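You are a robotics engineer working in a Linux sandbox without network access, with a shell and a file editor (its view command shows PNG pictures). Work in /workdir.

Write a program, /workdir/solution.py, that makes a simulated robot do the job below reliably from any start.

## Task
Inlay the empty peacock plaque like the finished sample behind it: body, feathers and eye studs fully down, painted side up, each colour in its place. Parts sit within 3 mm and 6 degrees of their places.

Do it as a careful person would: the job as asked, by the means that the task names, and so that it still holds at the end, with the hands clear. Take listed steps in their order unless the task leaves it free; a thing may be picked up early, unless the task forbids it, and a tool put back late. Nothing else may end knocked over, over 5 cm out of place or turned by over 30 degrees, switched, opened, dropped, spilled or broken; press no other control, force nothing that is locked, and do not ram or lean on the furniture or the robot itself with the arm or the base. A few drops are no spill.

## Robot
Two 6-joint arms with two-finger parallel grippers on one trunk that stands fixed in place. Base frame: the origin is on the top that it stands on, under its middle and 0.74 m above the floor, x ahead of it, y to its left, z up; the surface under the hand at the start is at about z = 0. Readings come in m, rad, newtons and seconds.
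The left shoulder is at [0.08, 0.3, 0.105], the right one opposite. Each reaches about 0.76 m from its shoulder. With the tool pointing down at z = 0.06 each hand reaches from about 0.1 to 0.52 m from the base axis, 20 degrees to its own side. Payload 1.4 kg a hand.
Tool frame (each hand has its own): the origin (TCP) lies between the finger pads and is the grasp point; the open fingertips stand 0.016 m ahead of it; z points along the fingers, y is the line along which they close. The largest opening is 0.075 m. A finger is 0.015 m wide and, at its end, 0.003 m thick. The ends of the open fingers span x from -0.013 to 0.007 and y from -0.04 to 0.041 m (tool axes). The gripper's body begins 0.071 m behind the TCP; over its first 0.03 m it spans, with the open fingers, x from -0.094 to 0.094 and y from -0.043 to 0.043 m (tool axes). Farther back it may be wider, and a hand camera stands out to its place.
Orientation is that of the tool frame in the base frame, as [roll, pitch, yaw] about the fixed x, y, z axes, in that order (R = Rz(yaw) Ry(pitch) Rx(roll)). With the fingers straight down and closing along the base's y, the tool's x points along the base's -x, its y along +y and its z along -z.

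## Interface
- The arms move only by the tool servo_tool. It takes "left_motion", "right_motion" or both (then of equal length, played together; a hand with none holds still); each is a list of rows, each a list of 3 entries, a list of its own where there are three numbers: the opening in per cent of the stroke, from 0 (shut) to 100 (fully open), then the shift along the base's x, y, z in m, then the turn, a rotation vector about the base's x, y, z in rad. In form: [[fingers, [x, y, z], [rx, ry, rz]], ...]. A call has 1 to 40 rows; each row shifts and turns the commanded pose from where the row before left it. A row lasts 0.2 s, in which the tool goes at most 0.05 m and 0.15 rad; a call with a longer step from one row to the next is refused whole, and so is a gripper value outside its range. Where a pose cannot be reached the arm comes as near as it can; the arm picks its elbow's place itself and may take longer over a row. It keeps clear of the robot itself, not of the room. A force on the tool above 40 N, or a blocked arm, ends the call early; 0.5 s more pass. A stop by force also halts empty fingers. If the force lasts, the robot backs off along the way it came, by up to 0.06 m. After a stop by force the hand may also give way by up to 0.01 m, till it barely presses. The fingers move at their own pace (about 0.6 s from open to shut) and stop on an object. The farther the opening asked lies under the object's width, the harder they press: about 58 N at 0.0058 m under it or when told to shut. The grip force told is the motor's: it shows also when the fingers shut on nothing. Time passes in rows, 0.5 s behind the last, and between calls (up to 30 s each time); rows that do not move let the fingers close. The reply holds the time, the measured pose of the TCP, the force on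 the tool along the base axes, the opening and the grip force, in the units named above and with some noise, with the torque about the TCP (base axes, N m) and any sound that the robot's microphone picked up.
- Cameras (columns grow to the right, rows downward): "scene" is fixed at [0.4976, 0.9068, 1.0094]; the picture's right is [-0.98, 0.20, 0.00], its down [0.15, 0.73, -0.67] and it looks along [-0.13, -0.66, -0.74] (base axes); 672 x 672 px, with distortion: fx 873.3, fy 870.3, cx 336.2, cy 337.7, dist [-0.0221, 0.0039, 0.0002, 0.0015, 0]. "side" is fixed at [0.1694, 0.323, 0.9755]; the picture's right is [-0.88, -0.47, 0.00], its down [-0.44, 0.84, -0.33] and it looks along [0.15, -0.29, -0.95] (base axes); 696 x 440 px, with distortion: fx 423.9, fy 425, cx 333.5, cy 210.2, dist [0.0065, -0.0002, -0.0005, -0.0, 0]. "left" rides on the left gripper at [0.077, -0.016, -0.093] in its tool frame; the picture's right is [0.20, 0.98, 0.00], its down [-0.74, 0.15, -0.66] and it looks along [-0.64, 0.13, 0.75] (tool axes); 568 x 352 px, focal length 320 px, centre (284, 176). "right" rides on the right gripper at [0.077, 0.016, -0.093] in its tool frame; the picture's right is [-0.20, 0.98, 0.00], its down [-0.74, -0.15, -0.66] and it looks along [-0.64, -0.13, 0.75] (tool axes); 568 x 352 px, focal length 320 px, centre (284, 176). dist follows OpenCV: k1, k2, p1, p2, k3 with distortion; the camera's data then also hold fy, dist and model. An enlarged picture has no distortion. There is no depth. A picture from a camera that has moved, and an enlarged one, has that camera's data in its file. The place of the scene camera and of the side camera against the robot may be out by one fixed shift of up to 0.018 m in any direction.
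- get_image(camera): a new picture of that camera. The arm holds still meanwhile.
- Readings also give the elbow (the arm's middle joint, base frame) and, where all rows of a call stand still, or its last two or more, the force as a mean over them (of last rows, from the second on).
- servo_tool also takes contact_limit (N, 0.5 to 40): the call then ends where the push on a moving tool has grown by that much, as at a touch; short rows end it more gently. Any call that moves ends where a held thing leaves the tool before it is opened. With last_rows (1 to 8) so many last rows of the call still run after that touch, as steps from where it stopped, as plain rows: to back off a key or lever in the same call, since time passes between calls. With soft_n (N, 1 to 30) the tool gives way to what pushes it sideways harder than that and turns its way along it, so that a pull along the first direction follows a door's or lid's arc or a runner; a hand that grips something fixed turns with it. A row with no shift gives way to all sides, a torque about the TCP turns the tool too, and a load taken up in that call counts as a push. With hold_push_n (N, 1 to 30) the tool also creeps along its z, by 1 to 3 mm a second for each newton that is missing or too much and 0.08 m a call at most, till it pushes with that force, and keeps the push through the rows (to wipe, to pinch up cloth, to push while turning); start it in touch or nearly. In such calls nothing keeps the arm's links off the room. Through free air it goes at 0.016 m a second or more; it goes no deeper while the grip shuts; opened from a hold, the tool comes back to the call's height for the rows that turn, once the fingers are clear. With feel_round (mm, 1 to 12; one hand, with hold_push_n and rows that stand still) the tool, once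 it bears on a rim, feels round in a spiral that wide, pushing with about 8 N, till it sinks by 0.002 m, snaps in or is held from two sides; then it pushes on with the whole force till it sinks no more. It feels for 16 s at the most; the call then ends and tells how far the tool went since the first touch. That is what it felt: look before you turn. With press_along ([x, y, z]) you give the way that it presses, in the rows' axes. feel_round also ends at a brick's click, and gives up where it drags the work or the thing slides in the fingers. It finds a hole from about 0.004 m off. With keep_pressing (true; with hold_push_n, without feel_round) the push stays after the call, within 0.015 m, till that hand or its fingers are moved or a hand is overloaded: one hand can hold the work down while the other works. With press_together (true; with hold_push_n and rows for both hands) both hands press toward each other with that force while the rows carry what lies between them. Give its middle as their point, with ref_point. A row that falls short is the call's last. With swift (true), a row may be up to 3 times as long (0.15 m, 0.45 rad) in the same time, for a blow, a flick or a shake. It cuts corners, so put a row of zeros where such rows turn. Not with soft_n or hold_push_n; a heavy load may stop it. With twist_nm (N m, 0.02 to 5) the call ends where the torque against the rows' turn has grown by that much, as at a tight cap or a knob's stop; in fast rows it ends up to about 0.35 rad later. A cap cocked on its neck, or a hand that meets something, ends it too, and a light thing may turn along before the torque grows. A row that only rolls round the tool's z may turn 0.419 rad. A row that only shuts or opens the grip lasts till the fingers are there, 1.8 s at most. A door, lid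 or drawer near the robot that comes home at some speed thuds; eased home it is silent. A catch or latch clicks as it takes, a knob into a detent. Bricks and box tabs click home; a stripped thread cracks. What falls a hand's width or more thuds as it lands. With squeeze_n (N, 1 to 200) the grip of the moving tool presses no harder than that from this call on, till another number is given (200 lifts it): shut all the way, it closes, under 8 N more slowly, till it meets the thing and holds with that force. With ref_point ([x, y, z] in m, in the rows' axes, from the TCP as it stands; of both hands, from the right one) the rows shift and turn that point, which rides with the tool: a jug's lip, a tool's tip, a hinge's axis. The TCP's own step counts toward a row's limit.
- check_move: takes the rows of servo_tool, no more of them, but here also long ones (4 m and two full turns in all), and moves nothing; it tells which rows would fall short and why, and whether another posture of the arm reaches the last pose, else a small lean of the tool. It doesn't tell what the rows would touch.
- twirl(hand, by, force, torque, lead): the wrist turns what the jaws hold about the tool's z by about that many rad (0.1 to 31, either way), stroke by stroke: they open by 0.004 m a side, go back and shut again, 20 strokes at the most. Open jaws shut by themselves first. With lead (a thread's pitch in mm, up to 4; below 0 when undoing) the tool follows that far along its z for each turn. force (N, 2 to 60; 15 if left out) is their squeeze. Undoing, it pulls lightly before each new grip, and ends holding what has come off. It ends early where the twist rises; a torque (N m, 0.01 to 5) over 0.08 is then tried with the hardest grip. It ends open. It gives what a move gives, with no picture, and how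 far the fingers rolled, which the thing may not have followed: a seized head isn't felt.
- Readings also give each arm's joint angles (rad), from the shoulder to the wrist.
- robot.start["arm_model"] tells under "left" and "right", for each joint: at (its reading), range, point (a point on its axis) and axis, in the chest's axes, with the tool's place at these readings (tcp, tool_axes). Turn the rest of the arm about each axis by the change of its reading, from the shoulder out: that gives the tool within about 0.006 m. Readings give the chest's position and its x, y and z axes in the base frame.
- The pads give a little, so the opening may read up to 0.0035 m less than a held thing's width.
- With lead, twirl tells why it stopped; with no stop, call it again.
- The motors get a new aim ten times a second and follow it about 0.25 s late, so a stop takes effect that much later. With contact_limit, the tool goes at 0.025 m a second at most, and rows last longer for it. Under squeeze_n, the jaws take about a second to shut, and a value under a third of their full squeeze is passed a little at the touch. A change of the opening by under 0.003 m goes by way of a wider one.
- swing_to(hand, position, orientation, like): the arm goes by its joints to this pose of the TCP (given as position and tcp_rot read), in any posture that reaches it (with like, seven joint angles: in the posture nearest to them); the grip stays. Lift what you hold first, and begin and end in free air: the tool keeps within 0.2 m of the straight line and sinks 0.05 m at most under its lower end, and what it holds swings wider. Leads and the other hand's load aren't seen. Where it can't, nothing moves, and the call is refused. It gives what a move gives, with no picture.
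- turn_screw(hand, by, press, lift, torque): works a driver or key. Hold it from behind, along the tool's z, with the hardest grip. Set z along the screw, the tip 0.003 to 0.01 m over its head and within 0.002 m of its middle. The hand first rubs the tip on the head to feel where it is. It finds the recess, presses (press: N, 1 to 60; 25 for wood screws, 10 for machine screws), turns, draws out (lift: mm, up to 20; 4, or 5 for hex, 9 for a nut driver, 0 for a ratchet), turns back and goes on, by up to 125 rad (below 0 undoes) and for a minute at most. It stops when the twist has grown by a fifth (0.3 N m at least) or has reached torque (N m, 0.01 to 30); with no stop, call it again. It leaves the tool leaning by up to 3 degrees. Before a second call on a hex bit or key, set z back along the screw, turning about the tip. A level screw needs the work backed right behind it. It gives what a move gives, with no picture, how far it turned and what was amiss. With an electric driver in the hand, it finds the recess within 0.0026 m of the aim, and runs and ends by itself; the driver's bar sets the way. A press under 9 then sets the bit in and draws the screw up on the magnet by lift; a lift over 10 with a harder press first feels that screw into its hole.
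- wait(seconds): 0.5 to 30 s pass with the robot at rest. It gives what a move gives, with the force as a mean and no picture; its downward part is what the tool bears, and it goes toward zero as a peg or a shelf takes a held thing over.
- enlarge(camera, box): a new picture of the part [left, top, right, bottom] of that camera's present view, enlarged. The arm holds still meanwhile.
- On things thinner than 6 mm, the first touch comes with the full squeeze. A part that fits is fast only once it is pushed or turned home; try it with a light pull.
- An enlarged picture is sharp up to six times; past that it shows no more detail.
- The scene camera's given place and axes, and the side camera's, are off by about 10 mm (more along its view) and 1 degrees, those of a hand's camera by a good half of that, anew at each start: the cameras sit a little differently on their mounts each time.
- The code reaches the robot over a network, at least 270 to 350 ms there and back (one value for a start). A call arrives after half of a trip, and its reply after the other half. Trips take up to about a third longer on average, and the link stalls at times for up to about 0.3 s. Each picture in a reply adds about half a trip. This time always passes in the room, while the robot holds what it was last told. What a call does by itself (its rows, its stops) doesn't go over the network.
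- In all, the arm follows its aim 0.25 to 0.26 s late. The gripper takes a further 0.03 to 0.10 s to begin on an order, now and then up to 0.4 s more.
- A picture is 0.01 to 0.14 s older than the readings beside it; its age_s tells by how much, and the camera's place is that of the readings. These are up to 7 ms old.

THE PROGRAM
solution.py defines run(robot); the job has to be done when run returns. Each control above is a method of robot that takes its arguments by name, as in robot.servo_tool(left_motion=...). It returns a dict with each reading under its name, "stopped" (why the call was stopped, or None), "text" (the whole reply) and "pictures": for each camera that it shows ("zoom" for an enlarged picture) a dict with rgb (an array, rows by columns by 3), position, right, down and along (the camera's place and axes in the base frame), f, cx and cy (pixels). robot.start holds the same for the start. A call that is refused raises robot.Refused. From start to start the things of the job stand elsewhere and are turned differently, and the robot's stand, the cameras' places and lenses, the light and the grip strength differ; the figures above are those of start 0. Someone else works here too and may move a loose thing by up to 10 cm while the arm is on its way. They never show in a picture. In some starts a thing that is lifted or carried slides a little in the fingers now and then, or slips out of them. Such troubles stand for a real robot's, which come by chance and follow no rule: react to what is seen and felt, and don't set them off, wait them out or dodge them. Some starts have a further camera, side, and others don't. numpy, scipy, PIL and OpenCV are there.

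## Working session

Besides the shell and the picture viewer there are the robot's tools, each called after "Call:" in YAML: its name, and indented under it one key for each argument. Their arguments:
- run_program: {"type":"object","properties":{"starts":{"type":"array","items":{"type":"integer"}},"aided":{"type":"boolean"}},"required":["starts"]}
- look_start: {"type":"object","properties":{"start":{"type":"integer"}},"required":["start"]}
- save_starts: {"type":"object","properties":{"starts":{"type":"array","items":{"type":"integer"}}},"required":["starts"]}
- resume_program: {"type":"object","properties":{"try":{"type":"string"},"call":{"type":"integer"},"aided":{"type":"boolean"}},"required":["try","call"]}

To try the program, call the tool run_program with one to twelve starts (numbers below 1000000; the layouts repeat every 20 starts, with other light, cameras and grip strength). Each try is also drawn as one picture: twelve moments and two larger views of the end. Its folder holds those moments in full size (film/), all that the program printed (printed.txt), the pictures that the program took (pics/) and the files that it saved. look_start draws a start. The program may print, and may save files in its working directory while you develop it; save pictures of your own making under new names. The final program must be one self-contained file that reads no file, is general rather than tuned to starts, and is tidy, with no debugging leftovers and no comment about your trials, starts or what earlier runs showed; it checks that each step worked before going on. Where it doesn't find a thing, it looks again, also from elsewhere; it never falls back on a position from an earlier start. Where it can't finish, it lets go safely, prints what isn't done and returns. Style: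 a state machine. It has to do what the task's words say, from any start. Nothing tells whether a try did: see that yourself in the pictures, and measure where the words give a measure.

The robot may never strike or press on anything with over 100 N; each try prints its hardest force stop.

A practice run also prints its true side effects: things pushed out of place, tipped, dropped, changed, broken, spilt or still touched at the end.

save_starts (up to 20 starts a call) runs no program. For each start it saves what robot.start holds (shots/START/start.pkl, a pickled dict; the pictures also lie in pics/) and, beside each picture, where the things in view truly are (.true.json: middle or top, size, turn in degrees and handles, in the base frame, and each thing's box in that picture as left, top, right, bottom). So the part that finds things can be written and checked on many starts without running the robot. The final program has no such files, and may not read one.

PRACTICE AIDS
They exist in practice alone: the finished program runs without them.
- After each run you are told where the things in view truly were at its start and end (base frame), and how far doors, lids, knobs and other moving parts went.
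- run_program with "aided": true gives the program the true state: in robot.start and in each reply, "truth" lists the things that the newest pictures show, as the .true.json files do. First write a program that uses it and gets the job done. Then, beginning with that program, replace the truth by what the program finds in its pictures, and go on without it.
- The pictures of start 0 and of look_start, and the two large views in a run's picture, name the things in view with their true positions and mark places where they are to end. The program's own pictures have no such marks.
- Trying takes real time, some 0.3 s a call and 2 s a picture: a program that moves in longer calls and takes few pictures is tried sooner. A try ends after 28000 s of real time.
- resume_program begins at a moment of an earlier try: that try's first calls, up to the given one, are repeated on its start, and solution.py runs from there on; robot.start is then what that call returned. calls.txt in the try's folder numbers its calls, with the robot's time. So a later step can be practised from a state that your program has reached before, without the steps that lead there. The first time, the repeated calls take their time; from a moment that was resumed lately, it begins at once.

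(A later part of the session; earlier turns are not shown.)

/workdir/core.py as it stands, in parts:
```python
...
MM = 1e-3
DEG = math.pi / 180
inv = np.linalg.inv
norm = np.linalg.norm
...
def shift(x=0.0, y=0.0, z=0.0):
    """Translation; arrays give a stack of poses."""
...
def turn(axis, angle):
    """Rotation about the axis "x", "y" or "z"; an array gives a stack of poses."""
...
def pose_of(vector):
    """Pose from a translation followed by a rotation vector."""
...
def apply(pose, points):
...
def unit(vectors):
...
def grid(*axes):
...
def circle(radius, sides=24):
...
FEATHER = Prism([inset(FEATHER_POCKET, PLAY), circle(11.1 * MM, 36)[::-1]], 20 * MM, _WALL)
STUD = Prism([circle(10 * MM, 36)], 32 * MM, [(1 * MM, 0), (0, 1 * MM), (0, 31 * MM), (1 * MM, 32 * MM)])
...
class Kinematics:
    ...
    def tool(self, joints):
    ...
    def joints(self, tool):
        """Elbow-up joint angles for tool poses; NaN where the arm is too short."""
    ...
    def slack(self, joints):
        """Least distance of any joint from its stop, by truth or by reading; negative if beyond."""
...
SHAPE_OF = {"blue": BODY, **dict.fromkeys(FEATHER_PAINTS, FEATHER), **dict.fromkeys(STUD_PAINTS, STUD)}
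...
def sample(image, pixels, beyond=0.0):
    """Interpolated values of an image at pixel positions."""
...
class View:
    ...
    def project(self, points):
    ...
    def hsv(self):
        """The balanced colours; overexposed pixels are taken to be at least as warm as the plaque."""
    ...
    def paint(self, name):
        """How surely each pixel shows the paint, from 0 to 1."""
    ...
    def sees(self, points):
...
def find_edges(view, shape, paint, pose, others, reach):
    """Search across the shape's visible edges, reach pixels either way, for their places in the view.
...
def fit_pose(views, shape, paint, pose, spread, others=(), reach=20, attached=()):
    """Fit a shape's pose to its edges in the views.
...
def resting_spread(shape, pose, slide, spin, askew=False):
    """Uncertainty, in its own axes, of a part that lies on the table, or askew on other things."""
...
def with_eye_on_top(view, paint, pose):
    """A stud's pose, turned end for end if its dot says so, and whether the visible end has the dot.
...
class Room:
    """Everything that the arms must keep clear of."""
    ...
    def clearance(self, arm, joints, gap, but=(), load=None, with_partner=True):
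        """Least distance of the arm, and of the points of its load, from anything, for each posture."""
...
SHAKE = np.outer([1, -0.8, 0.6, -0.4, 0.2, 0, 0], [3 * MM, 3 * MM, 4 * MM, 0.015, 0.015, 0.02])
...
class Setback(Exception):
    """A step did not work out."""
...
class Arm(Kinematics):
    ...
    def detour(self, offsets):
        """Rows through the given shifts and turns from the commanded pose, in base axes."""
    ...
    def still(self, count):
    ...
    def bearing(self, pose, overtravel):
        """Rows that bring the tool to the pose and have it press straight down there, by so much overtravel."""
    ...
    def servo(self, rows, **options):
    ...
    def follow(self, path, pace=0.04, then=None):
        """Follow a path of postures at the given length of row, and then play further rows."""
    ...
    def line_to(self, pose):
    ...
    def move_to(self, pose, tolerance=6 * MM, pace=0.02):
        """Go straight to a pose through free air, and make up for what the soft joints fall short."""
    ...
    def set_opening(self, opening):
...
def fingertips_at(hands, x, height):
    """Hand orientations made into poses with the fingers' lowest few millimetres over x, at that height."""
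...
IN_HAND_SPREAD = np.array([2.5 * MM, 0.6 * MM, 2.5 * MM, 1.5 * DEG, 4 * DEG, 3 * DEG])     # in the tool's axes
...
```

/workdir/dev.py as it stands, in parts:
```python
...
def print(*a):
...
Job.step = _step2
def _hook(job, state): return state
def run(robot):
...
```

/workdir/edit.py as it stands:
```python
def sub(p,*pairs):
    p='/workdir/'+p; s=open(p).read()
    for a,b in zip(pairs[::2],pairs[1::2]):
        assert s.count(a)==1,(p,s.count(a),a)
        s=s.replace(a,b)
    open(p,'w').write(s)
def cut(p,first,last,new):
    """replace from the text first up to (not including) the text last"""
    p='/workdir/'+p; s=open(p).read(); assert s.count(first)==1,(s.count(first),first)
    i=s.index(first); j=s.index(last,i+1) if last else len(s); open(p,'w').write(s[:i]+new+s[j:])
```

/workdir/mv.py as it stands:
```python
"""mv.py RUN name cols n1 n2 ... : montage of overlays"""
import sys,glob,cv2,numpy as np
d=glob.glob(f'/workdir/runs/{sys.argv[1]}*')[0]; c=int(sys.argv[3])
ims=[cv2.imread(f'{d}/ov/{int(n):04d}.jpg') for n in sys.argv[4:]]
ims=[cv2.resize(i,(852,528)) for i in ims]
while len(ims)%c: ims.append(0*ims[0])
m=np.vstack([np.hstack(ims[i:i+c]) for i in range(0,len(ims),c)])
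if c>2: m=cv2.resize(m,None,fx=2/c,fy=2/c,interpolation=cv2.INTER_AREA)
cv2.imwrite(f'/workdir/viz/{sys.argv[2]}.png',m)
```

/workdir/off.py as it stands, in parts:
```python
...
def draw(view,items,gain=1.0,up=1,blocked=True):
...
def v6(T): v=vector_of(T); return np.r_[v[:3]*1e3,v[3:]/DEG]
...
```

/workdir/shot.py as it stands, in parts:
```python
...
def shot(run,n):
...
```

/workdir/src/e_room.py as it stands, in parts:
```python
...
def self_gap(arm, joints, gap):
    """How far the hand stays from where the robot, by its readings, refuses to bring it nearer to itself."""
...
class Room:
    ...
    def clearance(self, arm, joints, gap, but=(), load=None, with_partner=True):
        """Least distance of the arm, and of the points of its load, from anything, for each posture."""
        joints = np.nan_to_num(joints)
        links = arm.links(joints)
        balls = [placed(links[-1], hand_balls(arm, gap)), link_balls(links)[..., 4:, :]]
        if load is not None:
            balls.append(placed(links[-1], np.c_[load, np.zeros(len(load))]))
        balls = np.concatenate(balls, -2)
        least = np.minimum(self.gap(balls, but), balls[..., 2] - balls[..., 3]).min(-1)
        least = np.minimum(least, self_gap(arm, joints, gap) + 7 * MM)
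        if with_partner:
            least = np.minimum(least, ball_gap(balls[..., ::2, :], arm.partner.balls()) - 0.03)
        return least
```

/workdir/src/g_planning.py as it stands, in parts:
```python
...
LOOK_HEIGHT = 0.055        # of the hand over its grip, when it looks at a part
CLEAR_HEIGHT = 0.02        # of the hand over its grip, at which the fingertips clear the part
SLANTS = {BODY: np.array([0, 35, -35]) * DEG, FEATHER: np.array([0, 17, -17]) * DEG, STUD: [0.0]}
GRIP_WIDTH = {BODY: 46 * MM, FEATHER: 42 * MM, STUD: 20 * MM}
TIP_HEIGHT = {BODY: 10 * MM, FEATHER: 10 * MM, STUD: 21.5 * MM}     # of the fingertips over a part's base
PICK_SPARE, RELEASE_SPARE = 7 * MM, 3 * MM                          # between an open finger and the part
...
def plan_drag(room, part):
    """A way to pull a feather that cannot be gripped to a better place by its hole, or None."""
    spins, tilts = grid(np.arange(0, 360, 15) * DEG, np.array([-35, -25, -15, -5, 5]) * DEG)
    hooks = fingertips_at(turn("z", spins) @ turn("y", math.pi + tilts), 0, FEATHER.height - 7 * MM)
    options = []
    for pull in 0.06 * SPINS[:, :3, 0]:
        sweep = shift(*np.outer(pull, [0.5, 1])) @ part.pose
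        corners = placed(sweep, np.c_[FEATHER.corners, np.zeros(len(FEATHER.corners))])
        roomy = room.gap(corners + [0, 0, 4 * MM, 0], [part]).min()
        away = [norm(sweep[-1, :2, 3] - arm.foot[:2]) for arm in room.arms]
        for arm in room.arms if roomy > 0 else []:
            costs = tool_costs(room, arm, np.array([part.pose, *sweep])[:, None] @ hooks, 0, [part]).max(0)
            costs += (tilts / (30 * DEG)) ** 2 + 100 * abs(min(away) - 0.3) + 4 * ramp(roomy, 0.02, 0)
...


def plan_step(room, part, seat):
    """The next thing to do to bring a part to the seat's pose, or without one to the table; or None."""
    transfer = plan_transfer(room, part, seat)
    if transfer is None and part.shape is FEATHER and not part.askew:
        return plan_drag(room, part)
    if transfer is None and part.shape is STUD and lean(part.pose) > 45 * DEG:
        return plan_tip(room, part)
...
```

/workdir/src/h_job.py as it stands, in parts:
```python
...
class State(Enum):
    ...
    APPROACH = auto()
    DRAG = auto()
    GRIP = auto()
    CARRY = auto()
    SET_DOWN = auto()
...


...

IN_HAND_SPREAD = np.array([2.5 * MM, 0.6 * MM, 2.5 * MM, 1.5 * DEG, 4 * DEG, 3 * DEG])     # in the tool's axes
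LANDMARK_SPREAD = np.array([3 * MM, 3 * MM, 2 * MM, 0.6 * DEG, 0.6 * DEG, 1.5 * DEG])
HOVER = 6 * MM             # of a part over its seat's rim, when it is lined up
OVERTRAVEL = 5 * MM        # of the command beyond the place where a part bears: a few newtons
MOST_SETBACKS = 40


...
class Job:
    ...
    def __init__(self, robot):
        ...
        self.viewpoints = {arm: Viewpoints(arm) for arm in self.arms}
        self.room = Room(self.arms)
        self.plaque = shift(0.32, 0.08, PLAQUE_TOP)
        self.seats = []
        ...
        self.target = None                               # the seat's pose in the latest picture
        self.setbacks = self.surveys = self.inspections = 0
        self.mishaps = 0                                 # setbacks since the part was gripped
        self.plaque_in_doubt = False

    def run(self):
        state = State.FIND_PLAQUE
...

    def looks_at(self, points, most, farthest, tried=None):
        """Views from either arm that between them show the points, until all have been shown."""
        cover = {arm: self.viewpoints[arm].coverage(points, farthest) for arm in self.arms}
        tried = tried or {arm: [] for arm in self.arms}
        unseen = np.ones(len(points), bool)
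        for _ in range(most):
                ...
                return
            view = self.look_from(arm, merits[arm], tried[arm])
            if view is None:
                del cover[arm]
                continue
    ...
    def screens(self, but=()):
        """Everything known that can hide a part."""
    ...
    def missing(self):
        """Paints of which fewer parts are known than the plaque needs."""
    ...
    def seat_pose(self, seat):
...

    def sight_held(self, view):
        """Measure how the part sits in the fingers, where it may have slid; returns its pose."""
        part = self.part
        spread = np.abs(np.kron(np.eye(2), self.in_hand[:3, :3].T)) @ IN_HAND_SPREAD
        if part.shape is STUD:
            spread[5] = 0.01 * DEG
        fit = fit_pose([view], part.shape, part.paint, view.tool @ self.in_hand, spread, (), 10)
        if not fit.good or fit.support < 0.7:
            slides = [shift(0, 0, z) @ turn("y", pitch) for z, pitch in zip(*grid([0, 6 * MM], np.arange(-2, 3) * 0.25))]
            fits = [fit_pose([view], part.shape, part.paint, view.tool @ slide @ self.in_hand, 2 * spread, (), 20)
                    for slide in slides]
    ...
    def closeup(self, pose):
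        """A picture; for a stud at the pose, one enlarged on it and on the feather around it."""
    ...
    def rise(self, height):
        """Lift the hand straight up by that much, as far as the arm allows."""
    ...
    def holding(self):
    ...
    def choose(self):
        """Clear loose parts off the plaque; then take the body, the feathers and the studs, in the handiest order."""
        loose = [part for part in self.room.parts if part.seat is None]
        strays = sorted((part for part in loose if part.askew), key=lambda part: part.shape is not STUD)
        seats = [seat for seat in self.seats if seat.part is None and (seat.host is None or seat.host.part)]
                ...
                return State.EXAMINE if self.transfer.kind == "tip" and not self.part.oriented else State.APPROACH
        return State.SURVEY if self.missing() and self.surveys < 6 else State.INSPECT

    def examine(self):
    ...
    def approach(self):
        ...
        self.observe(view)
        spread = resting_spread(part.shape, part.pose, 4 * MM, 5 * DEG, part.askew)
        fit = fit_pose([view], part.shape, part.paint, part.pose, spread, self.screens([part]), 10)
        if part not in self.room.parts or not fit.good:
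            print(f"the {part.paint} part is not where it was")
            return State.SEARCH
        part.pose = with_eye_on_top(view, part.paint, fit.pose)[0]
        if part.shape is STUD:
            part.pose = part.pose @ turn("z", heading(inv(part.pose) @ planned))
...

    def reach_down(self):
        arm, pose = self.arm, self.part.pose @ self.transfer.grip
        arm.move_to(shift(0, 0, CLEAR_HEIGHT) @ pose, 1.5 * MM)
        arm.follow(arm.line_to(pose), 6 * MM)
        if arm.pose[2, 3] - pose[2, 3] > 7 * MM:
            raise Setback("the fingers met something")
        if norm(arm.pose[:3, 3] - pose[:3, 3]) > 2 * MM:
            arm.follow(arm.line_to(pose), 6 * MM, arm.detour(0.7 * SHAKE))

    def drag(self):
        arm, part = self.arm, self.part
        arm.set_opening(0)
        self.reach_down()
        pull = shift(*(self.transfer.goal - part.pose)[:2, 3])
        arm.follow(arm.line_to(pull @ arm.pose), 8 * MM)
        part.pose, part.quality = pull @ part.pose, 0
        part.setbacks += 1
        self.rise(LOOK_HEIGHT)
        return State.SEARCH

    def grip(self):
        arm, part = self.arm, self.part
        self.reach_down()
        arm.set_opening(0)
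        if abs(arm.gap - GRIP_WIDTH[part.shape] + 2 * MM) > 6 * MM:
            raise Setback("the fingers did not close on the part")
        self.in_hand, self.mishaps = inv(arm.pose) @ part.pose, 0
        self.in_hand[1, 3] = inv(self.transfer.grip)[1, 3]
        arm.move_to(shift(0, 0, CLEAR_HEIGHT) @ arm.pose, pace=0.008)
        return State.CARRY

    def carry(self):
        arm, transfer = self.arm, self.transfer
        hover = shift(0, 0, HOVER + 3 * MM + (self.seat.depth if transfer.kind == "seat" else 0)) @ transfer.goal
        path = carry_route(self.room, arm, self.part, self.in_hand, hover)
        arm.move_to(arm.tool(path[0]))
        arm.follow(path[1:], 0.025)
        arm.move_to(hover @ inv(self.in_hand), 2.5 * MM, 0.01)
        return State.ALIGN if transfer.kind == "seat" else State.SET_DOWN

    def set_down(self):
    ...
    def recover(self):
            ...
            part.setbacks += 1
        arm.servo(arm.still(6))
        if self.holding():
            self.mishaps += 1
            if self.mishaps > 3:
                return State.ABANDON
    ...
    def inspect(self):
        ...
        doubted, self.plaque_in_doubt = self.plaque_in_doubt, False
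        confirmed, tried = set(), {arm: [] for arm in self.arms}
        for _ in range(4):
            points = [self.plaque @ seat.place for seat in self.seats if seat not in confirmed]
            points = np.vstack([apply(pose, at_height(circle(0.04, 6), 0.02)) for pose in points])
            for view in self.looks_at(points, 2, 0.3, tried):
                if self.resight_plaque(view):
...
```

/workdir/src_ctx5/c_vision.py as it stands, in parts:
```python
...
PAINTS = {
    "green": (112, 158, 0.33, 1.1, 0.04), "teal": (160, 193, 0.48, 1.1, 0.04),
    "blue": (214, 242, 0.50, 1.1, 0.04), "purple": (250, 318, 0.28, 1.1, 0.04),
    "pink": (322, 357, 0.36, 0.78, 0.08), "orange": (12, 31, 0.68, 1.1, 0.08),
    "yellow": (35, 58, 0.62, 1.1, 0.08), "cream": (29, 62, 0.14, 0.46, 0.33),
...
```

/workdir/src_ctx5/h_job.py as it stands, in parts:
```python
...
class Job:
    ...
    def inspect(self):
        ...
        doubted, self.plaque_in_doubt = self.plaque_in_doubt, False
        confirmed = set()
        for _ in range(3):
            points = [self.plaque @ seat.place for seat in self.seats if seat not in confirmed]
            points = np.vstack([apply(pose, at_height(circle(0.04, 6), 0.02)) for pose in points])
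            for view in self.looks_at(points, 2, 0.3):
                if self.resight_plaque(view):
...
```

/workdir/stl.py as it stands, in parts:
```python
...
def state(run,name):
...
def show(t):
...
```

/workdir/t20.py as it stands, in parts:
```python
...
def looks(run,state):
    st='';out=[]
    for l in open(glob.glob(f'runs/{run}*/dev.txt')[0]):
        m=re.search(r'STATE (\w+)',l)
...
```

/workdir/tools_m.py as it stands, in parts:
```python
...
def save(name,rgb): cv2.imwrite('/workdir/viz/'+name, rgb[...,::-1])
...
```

```bash
cd /workdir && cat > t31.py <<'EOF'
from shot import *
ims=[]
for run,n in (('018_start142',286),('018_start137',140)):
    v,d=shot(run,n); pose=v.tool@d['in_hand']
    spread=np.abs(np.kron(np.eye(2), d['in_hand'][:3, :3].T)) @ IN_HAND_SPREAD
    f=fit_pose([v],FEATHER,'green',pose,spread,(),10)
    print(v6(inv(v.tool)@f.pose),v6(d['in_hand']),f.support)
    g=copy.copy(v); g.rgb=np.uint8(255*(np.clip(v.rgb*v.arm.white,0,255)/255)**0.55)
    box=(slice(0,240*4),slice(200*4,360*4))
    a=draw(g,[],1,4,False)[box]; b=draw(g,[(FEATHER,f.pose,(255,255,255))],1,4,True)
    p,found,nn,valid=find_edges(v,FEATHER,'green',f.pose,(),4)
    for u,ok in zip(found,valid): cv2.circle(b,tuple(np.int32((u+.5)*4)),1,(255,0,255) if ok else (255,0,0),-1)
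    m=cv2.resize(np.uint8(v.paint('green')*255),None,fx=4,fy=4)[box]
    ims.append(np.hstack([a,b[box],np.dstack([m]*3)]))
save('d1_c.png',cv2.resize(np.vstack(ims),None,fx=.75,fy=.75,interpolation=cv2.INTER_AREA))
EOF
python3 t31.py
```

```text
[ -4.53   1.08  26.72  -2.55 177.47  -2.12] [  -2.02    0.     26.46    0.2  -179.86   -0.13] 0.78
[ -6.87   1.64  25.13  -3.69 177.35  -2.74] [ -4.18   0.    22.58   0.31 179.96  -0.7 ] 0.4774774774774775
```

View /workdir/viz/d1_c.png

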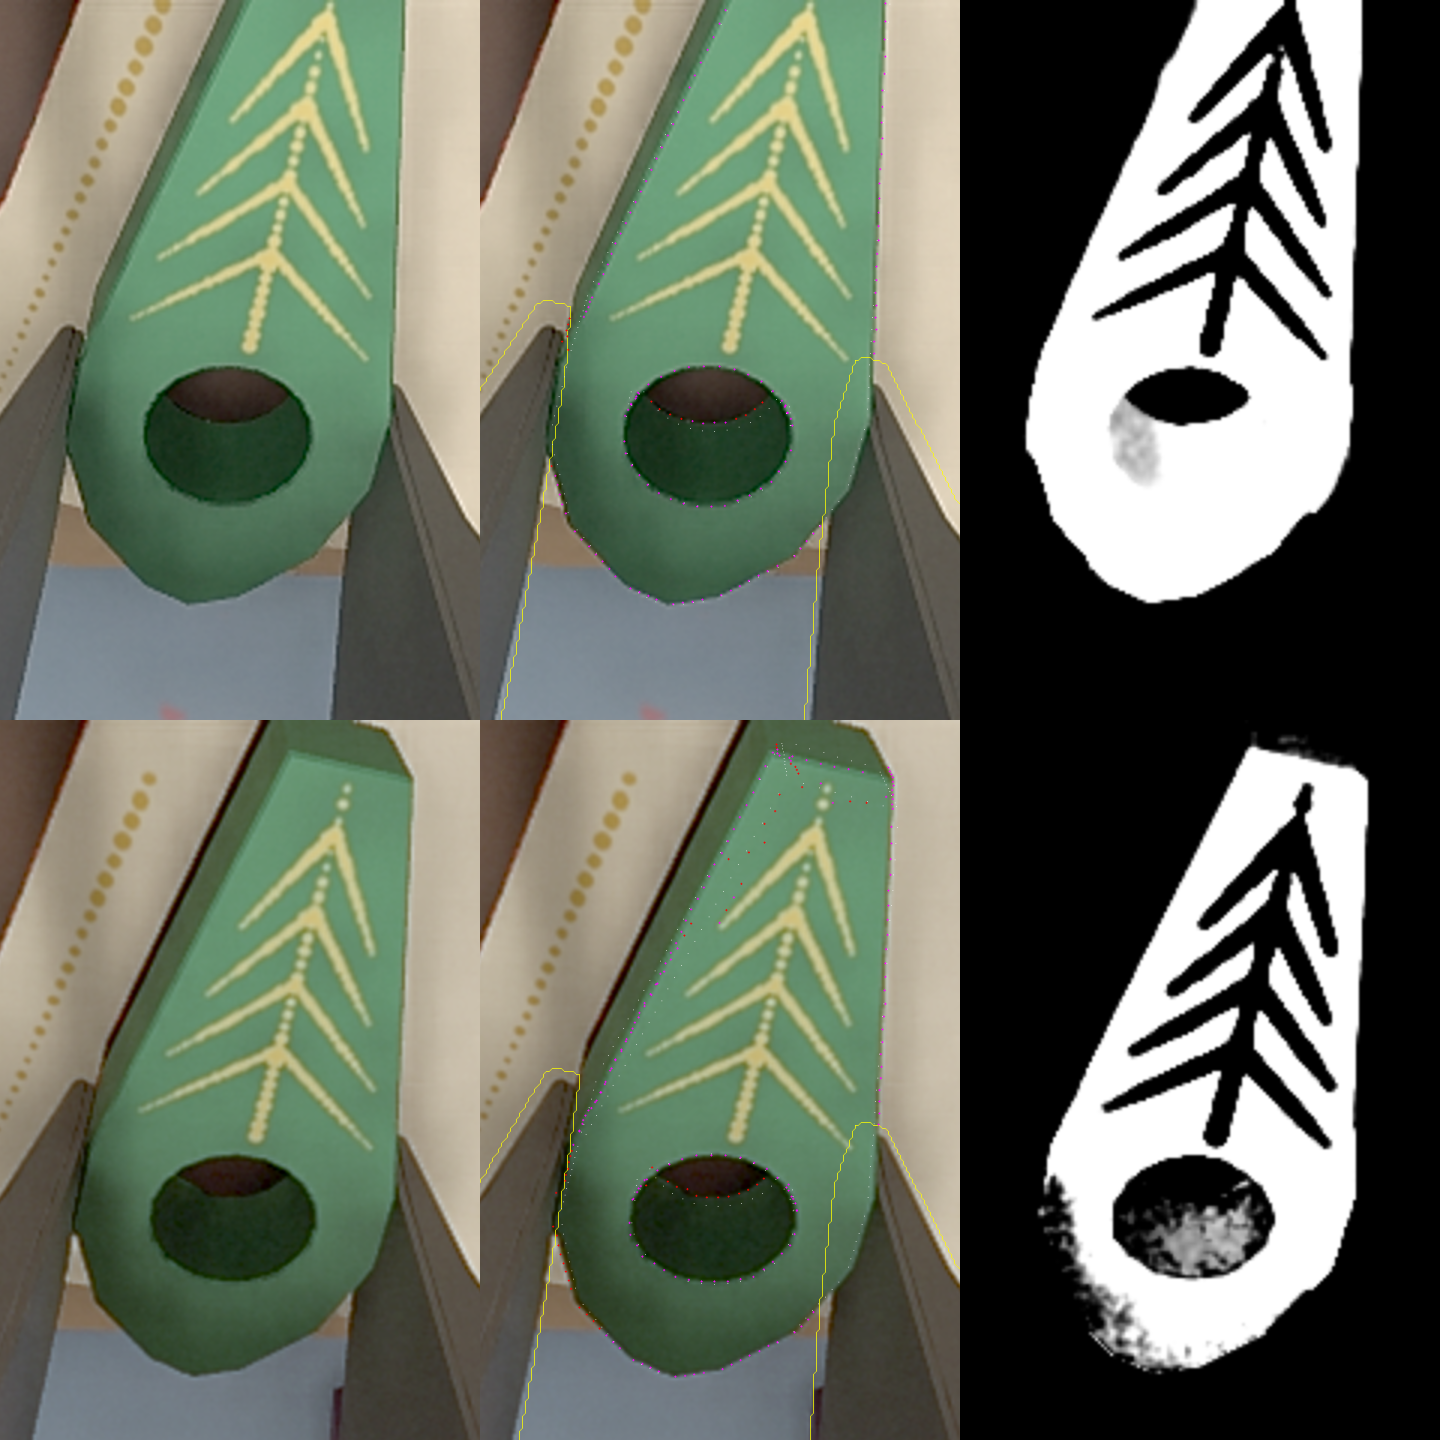

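```bash
cd /workdir && cat > t32.py <<'EOF'
from shot import *
import re,collections
out=collections.defaultdict(list)
for run in sorted(glob.glob('runs/01[348]_*')):
    name=run.split('/')[1]; st=''
    for l in open(run+'/dev.txt'):
        m=re.match(r'\[ *(\d+) .*?\] STATE (\w+)',l)
        if m: st=m[2]
        m=re.match(r'\[ *(\d+) .*?\] +fit (sight_held|approach) (\w+) \[(.*?)\] moved .* s([\d.]+)',l)
        if not m or float(m[5])<(.75 if m[3]!='green' else .6): continue
        try: v,d=shot(name,int(m[1]))
        except Exception: continue
        x=np.array(m[4].split(),float); pose=pose_of(np.r_[x[:3]*MM,x[3:]*DEG]); sh=SHAPE_OF[m[3]]
        L=sh.loops[0][:,:2]; a,b=L,np.roll(L,-1,0); n=unit(np.c_[(b-a)[:,1],-(b-a)[:,0]])
        P=np.array([[*(a[i]+t*(b[i]-a[i])),z*sh.height] for i in range(len(a)) for t in (.25,.5,.75) for z in (.3,.5,.7)]); N=np.repeat(np.c_[n,0*n[:,0]],9,0)
        e=apply(inv(pose),v.eye); f=(unit(e-P)*N).sum(1)>.17
        W=apply(pose,P[f]); W=W[v.sees(W)]
        if len(W)<5: continue
        out[m[3],m[2]].append(np.r_[np.median(sample(v.hsv,v.project(W)),0),np.percentile(sample(v.hsv,v.project(W))[:,0],[15,85]),np.mean(sample(v.paint(m[3]),v.project(W)))])
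for k in sorted(out):
    a=np.array(out[k]); print(k,len(a),'hue',np.percentile(a[:,0],[0,10,50,90,100]).round(),'lo',np.percentile(a[:,3],[0,10]).round(),'hi',np.percentile(a[:,4],[90,100]).round(),'sat',np.percentile(a[:,1],[0,10,50,100]),'val',np.percentile(a[:,2],[0,10]),'share',np.percentile(a[:,5],[0,10,50]))
v,d=shot('018_start137',140); print(v.hsv[[20,30,40],[255,250,245]], v.hsv[5,310], v.arm.white)
EOF
python3 t32.py
```

```text
('blue', 'approach') 16 hue [224. 224. 226. 227. 227.] lo [223. 224.] hi [230. 230.] sat [0.73 0.74 0.8  0.83] val [0.11 0.14] share [0.98 0.99 1.  ]
('blue', 'sight_held') 19 hue [224. 224. 225. 225. 226.] lo [223. 223.] hi [228. 228.] sat [0.74 0.74 0.76 0.83] val [0.16 0.21] share [0.94 0.98 1.  ]
('green', 'approach') 43 hue [103. 127. 135. 138. 139.] lo [ 30. 124.] hi [140. 143.] sat [0.44 0.47 0.54 0.71] val [0.07 0.09] share [0.41 1.   1.  ]
('green', 'sight_held') 138 hue [109. 117. 127. 133. 141.] lo [100. 111.] hi [135. 143.] sat [0.38 0.41 0.5  0.64] val [0.12 0.14] share [0.08 0.78 0.97]
('orange', 'approach') 26 hue [20. 21. 22. 23. 24.] lo [19. 19.] hi [24. 25.] sat [0.69 0.73 0.78 0.91] val [0.15 0.17] share [0.61 0.72 0.88]
('orange', 'sight_held') 51 hue [22. 23. 24. 25. 26.] lo [20. 22.] hi [26. 27.] sat [0.78 0.82 0.85 0.93] val [0.19 0.26] share [0.92 0.96 1.  ]
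('pink', 'approach') 27 hue [342. 344. 345. 346. 348.] lo [340. 342.] hi [348. 351.] sat [0.51 0.53 0.55 0.6 ] val [0.15 0.18] share [0.98 1.   1.  ]
('pink', 'sight_held') 46 hue [347. 348. 351. 354. 356.] lo [345. 346.] hi [357. 358.] sat [0.52 0.55 0.59 0.64] val [0.17 0.23] share [0.62 0.76 0.99]
('purple', 'approach') 15 hue [280. 280. 282. 285. 292.] lo [277. 278.] hi [289. 294.] sat [0.46 0.46 0.51 0.58] val [0.08 0.09] share [0.99 1.   1.  ]
('purple', 'sight_held') 42 hue [291. 292. 297. 308. 311.] lo [288. 289.] hi [314. 321.] sat [0.36 0.36 0.46 0.52] val [0.12 0.14] share [0.71 0.95 1.  ]
('teal', 'approach') 4 hue [174. 176. 179. 180. 180.] lo [170. 170.] hi [183. 183.] sat [0.61 0.63 0.7  0.77] val [0.13 0.15] share [0.93 0.94 0.99]
('teal', 'sight_held') 47 hue [163. 167. 173. 175. 180.] lo [155. 162.] hi [176. 181.] sat [0.49 0.56 0.65 0.79] val [0.17 0.19] share [0.61 0.78 0.98]
('yellow', 'approach') 25 hue [40. 41. 42. 43. 45.] lo [39. 40.] hi [44. 47.] sat [0.7  0.73 0.78 0.91] val [0.14 0.18] share [0.86 0.9  0.97]
('yellow', 'sight_held') 45 hue [38. 39. 41. 44. 45.] lo [36. 38.] hi [46. 48.] sat [0.75 0.78 0.86 0.93] val [0.19 0.22] share [0.9  0.97 1.  ]
[[39.42  0.28  0.56]
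 [40.09  0.29  0.57]
 [40.14  0.31  0.54]] [109.71   0.46   0.18] [0.71 1.   1.25]
```

```bash
cd /workdir && sed -e "s/^        L=sh.loops.*/        if sh is BODY: continue/" -e "s/^        P=np.array.*/        P=TOP_SPOTS[sh]; f=np.ones(len(P),bool)/" -e "/e=apply(inv(pose)/d" -e '$d' t32.py > t33.py && python3 t33.py
```

```text
('green', 'approach') 76 hue [125. 133. 135. 138. 138.] lo [ 27. 132.] hi [138. 139.] sat [0.48 0.5  0.52 0.56] val [0.17 0.22] share [0.67 0.95 1.  ]
('green', 'sight_held') 156 hue [110. 128. 134. 136. 137.] lo [108. 121.] hi [137. 139.] sat [0.46 0.47 0.51 0.62] val [0.07 0.09] share [0.39 0.89 1.  ]
('orange', 'approach') 26 hue [23. 23. 23. 24. 24.] lo [20. 21.] hi [24. 25.] sat [0.79 0.8  0.81 0.87] val [0.34 0.38] share [0.66 0.86 1.  ]
('orange', 'sight_held') 51 hue [18. 21. 23. 23. 24.] lo [16. 17.] hi [24. 43.] sat [0.67 0.8  0.84 0.93] val [0.11 0.16] share [0.41 0.89 1.  ]
('pink', 'approach') 27 hue [346. 346. 347. 348. 349.] lo [345. 346.] hi [349. 349.] sat [0.55 0.55 0.56 0.58] val [0.31 0.4 ] share [1. 1. 1.]
('pink', 'sight_held') 46 hue [345. 346. 348. 349. 351.] lo [344. 346.] hi [352. 353.] sat [0.56 0.57 0.61 0.72] val [0.11 0.13] share [0.84 0.93 1.  ]
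('purple', 'approach') 29 hue [278. 278. 280. 282. 283.] lo [277. 277.] hi [283. 285.] sat [0.46 0.46 0.48 0.54] val [0.16 0.2 ] share [0.98 1.   1.  ]
('purple', 'sight_held') 50 hue [278. 278. 280. 284. 288.] lo [276. 277.] hi [288. 309.] sat [0.46 0.46 0.48 0.57] val [0.09 0.15] share [0.92 0.98 1.  ]
('teal', 'approach') 33 hue [177. 178. 179. 180. 181.] lo [177. 177.] hi [180. 181.] sat [0.67 0.69 0.71 0.76] val [0.22 0.32] share [1. 1. 1.]
('teal', 'sight_held') 71 hue [175. 176. 177. 179. 180.] lo [171. 172.] hi [180. 181.] sat [0.64 0.67 0.72 0.8 ] val [0.1  0.14] share [0.99 1.   1.  ]
('yellow', 'approach') 27 hue [42. 42. 43. 44. 44.] lo [41. 42.] hi [44. 44.] sat [0.78 0.79 0.83 0.85] val [0.33 0.4 ] share [0.68 0.96 1.  ]
('yellow', 'sight_held') 45 hue [38. 41. 42. 43. 43.] lo [30. 40.] hi [44. 45.] sat [0.61 0.78 0.84 0.93] val [0.13 0.19] share [0.42 1.   1.  ]
```

```bash
cd /workdir && python3 - <<'EOF'
from edit import *
sub('src/c_vision.py','''"green": (112, 158, 0.33, 1.1, 0.04), "teal": (160, 193, 0.48, 1.1, 0.04),''','''"green": (88, 150, 0.33, 1.1, 0.04), "teal": (153, 193, 0.48, 1.1, 0.04),''',
'"purple": (250, 318,','"purple": (250, 328,','"pink": (322, 357,','"pink": (332, 362,')
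sub('src/e_room.py','self_gap(arm, joints, gap) + 7 * MM','self_gap(arm, joints, gap) + 7 * MM')
sub('src/g_planning.py','STUD: 21.5 * MM}','STUD: 20 * MM}','FEATHER.height - 7 * MM','FEATHER.height - 6 * MM',
'''    if transfer is None and part.shape is FEATHER and not part.askew:
        return plan_drag(room, part)
''','''    cramped = transfer is None or self_gap(transfer.arm, transfer.arm.joints(part.pose @ transfer.grip),
                                           GRIP_WIDTH[part.shape] + 2 * PICK_SPARE) < 12 * MM
    if cramped and part.shape is FEATHER and not part.askew:
        return plan_drag(room, part) or transfer
''')
p='src/h_job.py'
sub(p,'''3 * DEG])     # in the tool's axes
''','''3 * DEG])     # in the tool's axes
SLIDING = np.array([2, 1, 2, 1, 2, 1])     # widens that in the ways in which a part can slide between the fingers
''','''        spread = np.abs(np.kron(np.eye(2), self.in_hand[:3, :3].T)) @ IN_HAND_SPREAD
        if part.shape is STUD:
            spread[5] = 0.01 * DEG
''','''        spread, wide = [IN_HAND_SPREAD, SLIDING * IN_HAND_SPREAD] @ np.abs(np.kron(np.eye(2), self.in_hand[:3, :3]))
        if part.shape is STUD:
            spread[5] = wide[5] = 0.01 * DEG
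''','self.in_hand, 2 * spread, (), 20)','self.in_hand, wide, (), 20)',
'''    def sight_held(self, view):''','''    def sight_loose(self, view):
        """Measure the part where it lies, about to be gripped; returns whether it is seen there."""
        part = self.part
        spread = resting_spread(part.shape, part.pose, 4 * MM, 5 * DEG, part.askew)
        fit = fit_pose([view], part.shape, part.paint, part.pose, spread, self.screens([part]), 10)
        if fit.good:
            part.pose = with_eye_on_top(view, part.paint, fit.pose)[0]
        return fit.good

    def sight_held(self, view):''',
'''        spread = resting_spread(part.shape, part.pose, 4 * MM, 5 * DEG, part.askew)
        fit = fit_pose([view], part.shape, part.paint, part.pose, spread, self.screens([part]), 10)
        if part not in self.room.parts or not fit.good:
            print(f"the {part.paint} part is not where it was")
            return State.SEARCH
        part.pose = with_eye_on_top(view, part.paint, fit.pose)[0]
''','''        if part not in self.room.parts or not self.sight_loose(view):
            print(f"the {part.paint} part is not where it was")
            return State.SEARCH
''')
cut(p,'    def reach_down(self):','    def carry(self):','''    def reach_down(self):
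        arm, pose = self.arm, self.part.pose @ self.transfer.grip
        arm.move_to(shift(0, 0, CLEAR_HEIGHT) @ pose, 1.5 * MM)
        arm.follow(arm.line_to(pose), 6 * MM)
        if arm.pose[2, 3] - pose[2, 3] > 7.5 * MM:
            raise Setback("the fingers met something")
        arm.servo(arm.detour(0.7 * SHAKE))

    def drag(self):
        """Hold a feather by spreading the fingers in its hole, and pull it to where it can be gripped."""
        arm, part = self.arm, self.part
        pull = shift(*(self.transfer.goal - part.pose)[:2, 3])
        part.setbacks += 1
        arm.set_opening(0)
        self.reach_down()
        arm.set_opening(HOLE_SPREAD)
        self.hooked = arm.gap < HOLE_SPREAD - 5 * MM
        if not self.hooked:
            raise Setback("the fingers missed the feather's hole")
        arm.follow(arm.line_to(pull @ arm.pose), 8 * MM)
        part.pose, part.quality = pull @ part.pose, 0
        return State.UNHOOK

    def unhook(self):
        """Draw the fingers out of the feather's hole; they open freely only once it is off them."""
        arm = self.arm
        down = arm.pose
        for _ in range(4):
            arm.servo(arm.bearing(down, -2 * MM))
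            arm.set_opening(0)
            arm.follow(arm.line_to(down @ shift(0, 0, -CLEAR_HEIGHT)), 4 * MM, arm.detour(SHAKE))
            arm.set_opening(HOLE_SPREAD)
            if arm.gap > HOLE_SPREAD - 5 * MM:
                self.hooked = False
                self.rise(LOOK_HEIGHT)
                return State.SEARCH
        raise Setback("the feather sticks on the fingers")

    def grip(self):
        """Bring the fingers round the part, correct their place by a close look, and close them."""
        arm, part = self.arm, self.part
        self.reach_down()
        planned = part.pose
        if self.sight_loose(self.closeup(planned)) and part.pose[:3, 2] @ planned[:3, 2] < 0:
            raise Setback("the stud is the other way up")
        pose = part.pose @ self.transfer.grip
        if norm(arm.pose[:3, 3] - pose[:3, 3]) > 2 * MM:
            arm.follow(arm.line_to(pose), 6 * MM, arm.detour(0.7 * SHAKE))
        arm.set_opening(0)
        if abs(arm.gap - GRIP_WIDTH[part.shape] + 2 * MM) > 6 * MM:
            raise Setback("the fingers did not close on the part")
        self.in_hand, self.mishaps = inv(arm.pose) @ part.pose, 0
        self.in_hand[1, 3] = inv(self.transfer.grip)[1, 3]
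        arm.move_to(shift(0, 0, CLEAR_HEIGHT) @ arm.pose, pace=0.008)
        return State.CARRY

''')
sub(p,'''    DRAG = auto()
''','''    DRAG = auto()
    UNHOOK = auto()
''','''MOST_SETBACKS = 40
''','''HOLE_SPREAD = 26 * MM      # an opening that the fingers cannot reach within a feather's hole
MOST_SETBACKS = 40
''','''        self.plaque_in_doubt = False

    def run''','''        self.hooked = False                              # the fingers are in a feather's hole
        self.plaque_in_doubt = False

    def run''','''        arm.servo(arm.still(6))
        if self.holding():''','''        arm.servo(arm.still(6))
        if self.hooked:
            return State.UNHOOK
        if self.holding():''')
sub('dev.py','"hooked_placeholder"' if 0 else 'def _hook(job, state): return state','def _hook(job, state): return state')
EOF
python3 build.py dev.py; cat > t30.py <<'EOF'
from stl import *
for run,name in (('018_start142','0658_CHOOSE'),('018_start154','0227_CHOOSE'),('018_start137','0257_CHOOSE')):
    job=state(run,name); print(run)
    for a in job.arms: a.refused=[]
    for p in job.room.parts:
        if p.seat is None and p.shape is not STUD:
            for s in job.seats:
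                if s.paint==p.paint and s.part is None:
                    t0=time.time(); t=plan_step(job.room,p,job.seat_pose(s)); extra=''
                    if t: extra=f"self {self_gap(t.arm,t.arm.joints(p.pose@t.grip),0.056*(t.kind!='drag'))*1e3:.0f} q {t.arm.joints(p.pose@t.grip)}"
                    print(' ',p.paint,v6(p.pose).round(),s.name,show(t),extra,round(time.time()-t0,1))
EOF
python3 t30.py
```

```text
018_start142
  green [165. -67.   0.  -0.  -0. -90.] feather 4 seat left tilt 16 cost 1.2 goal [428.   9.  20.   0.   0. -14.] self 76 q [-1.29  0.38  0.19 -0.83 -0.08 -0.27] 0.1
  teal [130. 301.  -1.   1.   0.  92.] feather 3 None  1.7
018_start154
  green [ 134. -197.   -0.   -0.    0.  -76.] feather 4 drag right tilt 5 cost 12.3 goal [ 164. -145.   -0.   -0.    0.  -76.] self 16 q [ 0.8  -0.25  0.88 -0.54  0.03 -0.3 ] 6.6
018_start137
  green [590. 289.  -1.  -0.   0. -97.] feather 4 drag left tilt 25 cost 19.5 goal [532. 305.  -1.  -0.   0. -97.] self 218 q [-0.01  0.83 -0.53 -0.74 -0.04 -0.1 ] 0.6
```

```bash
cd /workdir && grep -E "det teal \[ *1[2-5]" runs/018_start142/dev.txt runs/014_start122/dev.txt | sed -E 's/ +/ /g' | cut -c1-120 | head -20; cat > t34.py <<'EOF'
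from stl import *
job=state('018_start142','0658_CHOOSE'); room=job.room
p=[p for p in room.parts if p.seat is None and p.paint=='teal'][0]
spins, tilts = grid(np.arange(0, 360, 15) * DEG, np.arange(-55,36,10) * DEG)
hooks = fingertips_at(turn("z", spins) @ turn("y", math.pi + tilts), 0, FEATHER.height - 6 * MM)
for dx in (0,0.006,0.012):
  for arm in job.arms:
    T=shift(dx)@p.pose@hooks; q=arm.joints(T); sl=arm.slack(q); ok=sl>0.05
    if not ok.any(): print(arm.name,'none'); continue
    sg=self_gap(arm,q[ok],0); cl=room.clearance(arm,q[ok],0,[p],with_partner=False)
    print(dx,arm.name,ok.sum())
    for i in np.argsort(-sg)[:4]: print('    spin',round(spins[ok][i]/DEG),'tilt',round(tilts[ok][i]/DEG),'self',round(sg[i]*1e3),'clear',round(cl[i]*1e3),'slack',sl[ok][i].round(2),q[ok][i])
EOF
python3 t34.py
```

```text
runs/018_start142/dev.txt:[ 47 118.7 140] det teal [137.4 301.4 0.8 0.3 -0. 91.6] q151 
runs/018_start142/dev.txt:[ 59 163.0 193] det teal [130. 300.7 -1.1 1.1 0.5 92.4] q254 
runs/018_start142/dev.txt:[ 342 903.7 1137] det teal [131.9 301.5 -0.3 1. 0.6 92.8] q173 
runs/014_start122/dev.txt:[ 45 113.9 115] det teal [136. 302. 0.2 0.5 0.2 91.4] q130 
runs/014_start122/dev.txt:[ 61 159.8 165] det teal [138.2 297.3 0.8 -0. 0.1 92.3] q107 
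runs/014_start122/dev.txt:[ 163 406.7 426] det teal [133.3 302.3 -0.3 0.8 0.4 92.3] q176 
runs/014_start122/dev.txt:[ 272 644.3 652] det teal [135.3 305.1 1.3 0.5 -0.4 93.2] q241 
runs/014_start122/dev.txt:[ 806 1953.9 2500] det teal [137.6 298.7 0.2 -0.1 0.4 92.3] q125 
runs/014_start122/dev.txt:[ 808 1961.0 2511] det teal [132.3 303.9 -1.3 0.5 0.1 92.3] q184 
runs/014_start122/dev.txt:[ 838 2064.3 2633] det teal [135.3 303.5 -0.2 0.4 -0.4 93.6] q169 
runs/014_start122/dev.txt:[ 870 2143.6 2731] det teal [135.3 303.4 0.3 0.6 -0.3 92.3] q135 
0 left 136
    spin 315 tilt 25 self 6 clear 13 slack 0.36 [ 0.5  -0.12  0.95 -0.4  -0.12  0.31]
    spin 330 tilt 35 self 6 clear 13 slack 0.35 [ 0.71  0.03  0.94 -0.39 -0.2   0.32]
    spin 330 tilt 25 self 6 clear 13 slack 0.37 [ 0.66 -0.18  0.99 -0.4  -0.16  0.4 ]
    spin 315 tilt 15 self 6 clear 11 slack 0.38 [ 0.44 -0.33  1.   -0.42 -0.08  0.37]
0 right 18
    spin 45 tilt -55 self 11 clear -8 slack 0.28 [ 1.28  1.08 -0.8  -0.85  0.85  0.86]
    spin 30 tilt -55 self 10 clear -8 slack 0.69 [ 1.31  0.88 -0.39 -1.28  0.66  0.54]
    spin 15 tilt -55 self 3 clear -7 slack 0.89 [ 1.35  0.79 -0.19 -1.5   0.43  0.3 ]
    spin 30 tilt -45 self -1 clear -5 slack 0.36 [ 1.34  1.   -0.72 -0.91  0.54  0.61]
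0.006 left 138
    spin 315 tilt 25 self 12 clear 13 slack 0.37 [ 0.48 -0.1   0.93 -0.4  -0.13  0.32]
    spin 330 tilt 35 self 12 clear 13 slack 0.35 [ 0.69  0.04  0.92 -0.39 -0.21  0.34]
    spin 330 tilt 25 self 11 clear 13 slack 0.37 [ 0.64 -0.16  0.97 -0.41 -0.17  0.42]
    spin 315 tilt 15 self 11 clear 13 slack 0.39 [ 0.43 -0.3   0.98 -0.43 -0.09  0.39]
0.006 right 17
    spin 45 tilt -55 self 17 clear -13 slack 0.24 [ 1.27  1.1  -0.84 -0.82  0.85  0.87]
    spin 30 tilt -55 self 16 clear -8 slack 0.68 [ 1.3   0.89 -0.4  -1.26  0.67  0.55]
    spin 15 tilt -55 self 8 clear -7 slack 0.88 [ 1.34  0.79 -0.2  -1.49  0.44  0.31]
    spin 30 tilt -45 self 5 clear 1 slack 0.34 [ 1.33  1.01 -0.74 -0.89  0.55  0.62]
0.012 left 139
    spin 315 tilt 25 self 19 clear 13 slack 0.37 [ 0.47 -0.08  0.91 -0.41 -0.14  0.34]
    spin 330 tilt 35 self 18 clear 13 slack 0.36 [ 0.67  0.06  0.91 -0.39 -0.22  0.36]
    spin 315 tilt 35 self 16 clear 13 slack 0.34 [ 0.5   0.11  0.86 -0.37 -0.17  0.28]
    spin 330 tilt 25 self 16 clear 13 slack 0.38 [ 0.62 -0.14  0.96 -0.41 -0.18  0.44]
0.012 right 17
    spin 45 tilt -55 self 23 clear -19 slack 0.2 [ 1.26  1.12 -0.88 -0.79  0.86  0.88]
    spin 30 tilt -55 self 22 clear -8 slack 0.66 [ 1.29  0.9  -0.42 -1.25  0.68  0.56]
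    spin 15 tilt -55 self 13 clear -7 slack 0.87 [ 1.33  0.8  -0.21 -1.48  0.45  0.32]
    spin 30 tilt -45 self 10 clear 7 slack 0.32 [ 1.32  1.03 -0.76 -0.87  0.56  0.63]
```

```bash
cd /workdir && python3 - <<'EOF'
from edit import *
sub('src/g_planning.py','np.array([-35, -25, -15, -5, 5]) * DEG','np.arange(-35, 16, 10) * DEG')
p='src/h_job.py'
sub(p,'''    def looks_at(self, points, most, farthest, tried=None):
        """Views from either arm that between them show the points, until all have been shown."""''','''    def looks_at(self, points, most, farthest):
        """New views from either arm that between them show the points, until all have been shown."""''',
'''        tried = tried or {arm: [] for arm in self.arms}
        unseen =''','''        unseen =''','merits[arm], tried[arm])\n            if view is None:\n                del','merits[arm], self.visited[arm])\n            if view is None:\n                del',
'''        confirmed, tried = set(), {arm: [] for arm in self.arms}
''','''        confirmed = set()
''','self.looks_at(points, 2, 0.3, tried):','self.looks_at(points, 2, 0.3):',
'''        self.room = Room(self.arms)
''','''        self.visited = {arm: [] for arm in self.arms}
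        self.room = Room(self.arms)
''',
'''        return State.SURVEY if self.missing() and self.surveys < 6 else State.INSPECT
''','''        for _, _, parts in steps:
            for part in parts:
                if part.setbacks < 8:
                    print(f"no way is found to take the {part.paint} part")
                    self.part = part
                    part.setbacks += 1.5
                    return State.SEARCH
        return State.SURVEY if self.missing() and self.surveys < 6 else State.INSPECT
''')
EOF
python3 build.py dev.py && python3 t30.py; sed -n '/def search/,/return State.SURVEY/p' src/h_job.py
```

```text
018_start142
  green [165. -67.   0.  -0.  -0. -90.] feather 4 seat left tilt 16 cost 1.2 goal [428.   9.  20.   0.   0. -14.] self 76 q [-1.29  0.38  0.19 -0.83 -0.08 -0.27] 0.0
  teal [130. 301.  -1.   1.   0.  92.] feather 3 drag left tilt 15 cost 20.3 goal [190. 301.  -1.   1.   0.  92.] self 6 q [ 0.44 -0.33  1.   -0.42 -0.08  0.37] 1.5
018_start154
  green [ 134. -197.   -0.   -0.    0.  -76.] feather 4 drag right tilt 15 cost 12.3 goal [ 164. -145.   -0.   -0.    0.  -76.] self 23 q [ 0.76 -0.06  0.79 -0.47  0.07 -0.25] 6.1
018_start137
  green [590. 289.  -1.  -0.   0. -97.] feather 4 drag left tilt 25 cost 19.5 goal [532. 305.  -1.  -0.   0. -97.] self 218 q [-0.01  0.83 -0.53 -0.74 -0.04 -0.1 ] 0.6
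    def search(self):
        """Look around the place where the part was last known to be."""
        part = self.part
        if part in self.room.parts:
            self.room.parts.remove(part)
        points = at_height(np.vstack([circle(radius, 12) for radius in (0.02, 0.06, 0.1, 0.13)]), 0.01)
        for view in self.looks_at(points + [*part.middle[:2], 0], 5, 0.38):
            self.observe(view, [part.paint])
            if part.paint not in self.missing():
                for found in self.room.parts:
                    if found.paint == part.paint and norm(found.middle - part.middle) < 0.02:
                        found.setbacks = part.setbacks + 0.5
                return State.CHOOSE
        return State.SURVEY
```

```bash
cd /workdir && python3 - <<'EOF'
from edit import *
p='src/h_job.py'
cut(p,'''        for _, _, parts in steps:
            for part in parts:''','''        return State.SURVEY if self.missing()''','''        for self.part in (part for _, _, parts in steps for part in parts if part.setbacks < 8):
            raise Setback(f"no way is found to take the {self.part.paint} part")
''')
sub(p,'''        for self.part in (part for _, _, parts in steps for part in parts if part.setbacks < 8):
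            raise''','''        self.part = next((part for _, _, parts in steps for part in parts if part.setbacks < 8), None)
        if self.part:
            raise''',
'''        loose = [part for part in self.room.parts if part.seat is None]
        strays''','''        self.choices += 1
        if self.choices > MOST_CHOICES:
            return State.FINISH
        loose = [part for part in self.room.parts if part.seat is None]
        strays''','MOST_SETBACKS = 40\n','MOST_SETBACKS, MOST_CHOICES = 40, 100\n','self.setbacks = self.surveys = self.inspections = 0','self.setbacks = self.choices = self.surveys = self.inspections = 0')
EOF
python3 build.py dev.py runs/018_start154/st/0227_CHOOSE.bin
```

```text
(no output)
```

Call:
resume_program:
  try: "018_start154"
  call: 227

```text
start 154: the program ran to its end; ended at 1039 s after 189 calls; force stops 0; side effects: none; picture: runs/019_start154/film.png
truly, at the start (base frame, m): peacock body middle [0.421, -0.257, 0.01], turned -166.0 degrees; tail feather middle [0.57, 0.153, 0.01], turned -54.0 degrees; eye stud middle [0.494, -0.354, 0.016], turned -120.0 degrees; tail feather middle [0.35, -0.309, 0.01], turned -178.0 degrees; eye stud middle [0.209, -0.369, 0.016], turned -114.0 degrees; tail feather middle [0.245, 0.285, 0.01], turned 154.0 degrees; eye stud middle [0.488, -0.297, 0.016], turned -120.0 degrees; tail feather middle [0.135, -0.188, 0.01], turned -167.0 degrees; eye stud middle [0.473, -0.462, 0.016], turned -96.0 degrees; tail feather middle [0.465, 0.257, 0.01], turned -13.0 degrees; eye stud middle [0.348, -0.424, 0.016], turned 141.0 degrees; tail feather middle [0.334, 0.25, 0.01], turned 21.0 degrees; eye stud middle [0.278, -0.309, 0.016], turned -82.0 degrees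; lotus petal middle [0.413, 0.433, 0.053], turned -90.0 degrees; lotus petal middle [0.293, 0.399, 0.053], turned -90.0 degrees; petal rack middle [0.347, 0.475, 0.014], turned -90.0 degrees
truly, at the end (base frame, m): peacock body middle [0.311, -0.02, 0.03], turned -90.0 degrees; tail feather middle [0.335, 0.08, 0.03], turned -10.0 degrees; eye stud middle [0.393, -0.103, 0.036], turned -32.0 degrees; tail feather middle [0.335, -0.118, 0.03], turned -170.0 degrees; eye stud middle [0.393, 0.065, 0.036], turned 84.0 degrees; tail feather middle [0.413, 0.009, 0.03], turned -74.0 degrees; eye stud middle [0.337, -0.13, 0.036], turned -48.0 degrees; tail feather middle [0.413, -0.047, 0.03], turned -106.0 degrees; eye stud middle [0.426, -0.051, 0.036], turned 128.0 degrees; tail feather middle [0.385, -0.094, 0.03], turned -138.0 degrees; eye stud middle [0.338, 0.092, 0.036], turned 114.0 degrees; tail feather middle [0.385, 0.056, 0.03], turned -43.0 degrees; eye stud middle [0.426, 0.012, 0.036], turned -163.0 degrees; lotus petal middle [0.293, 0.399, 0.053], turned -90.0 degrees; lotus petal middle [0.293, 0.475, 0.053], turned -90.0 degrees; lotus petal middle [0.293, 0.551, 0.053], turned -90.0 degrees
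calls 416 sim 1038.9 real 1065
```

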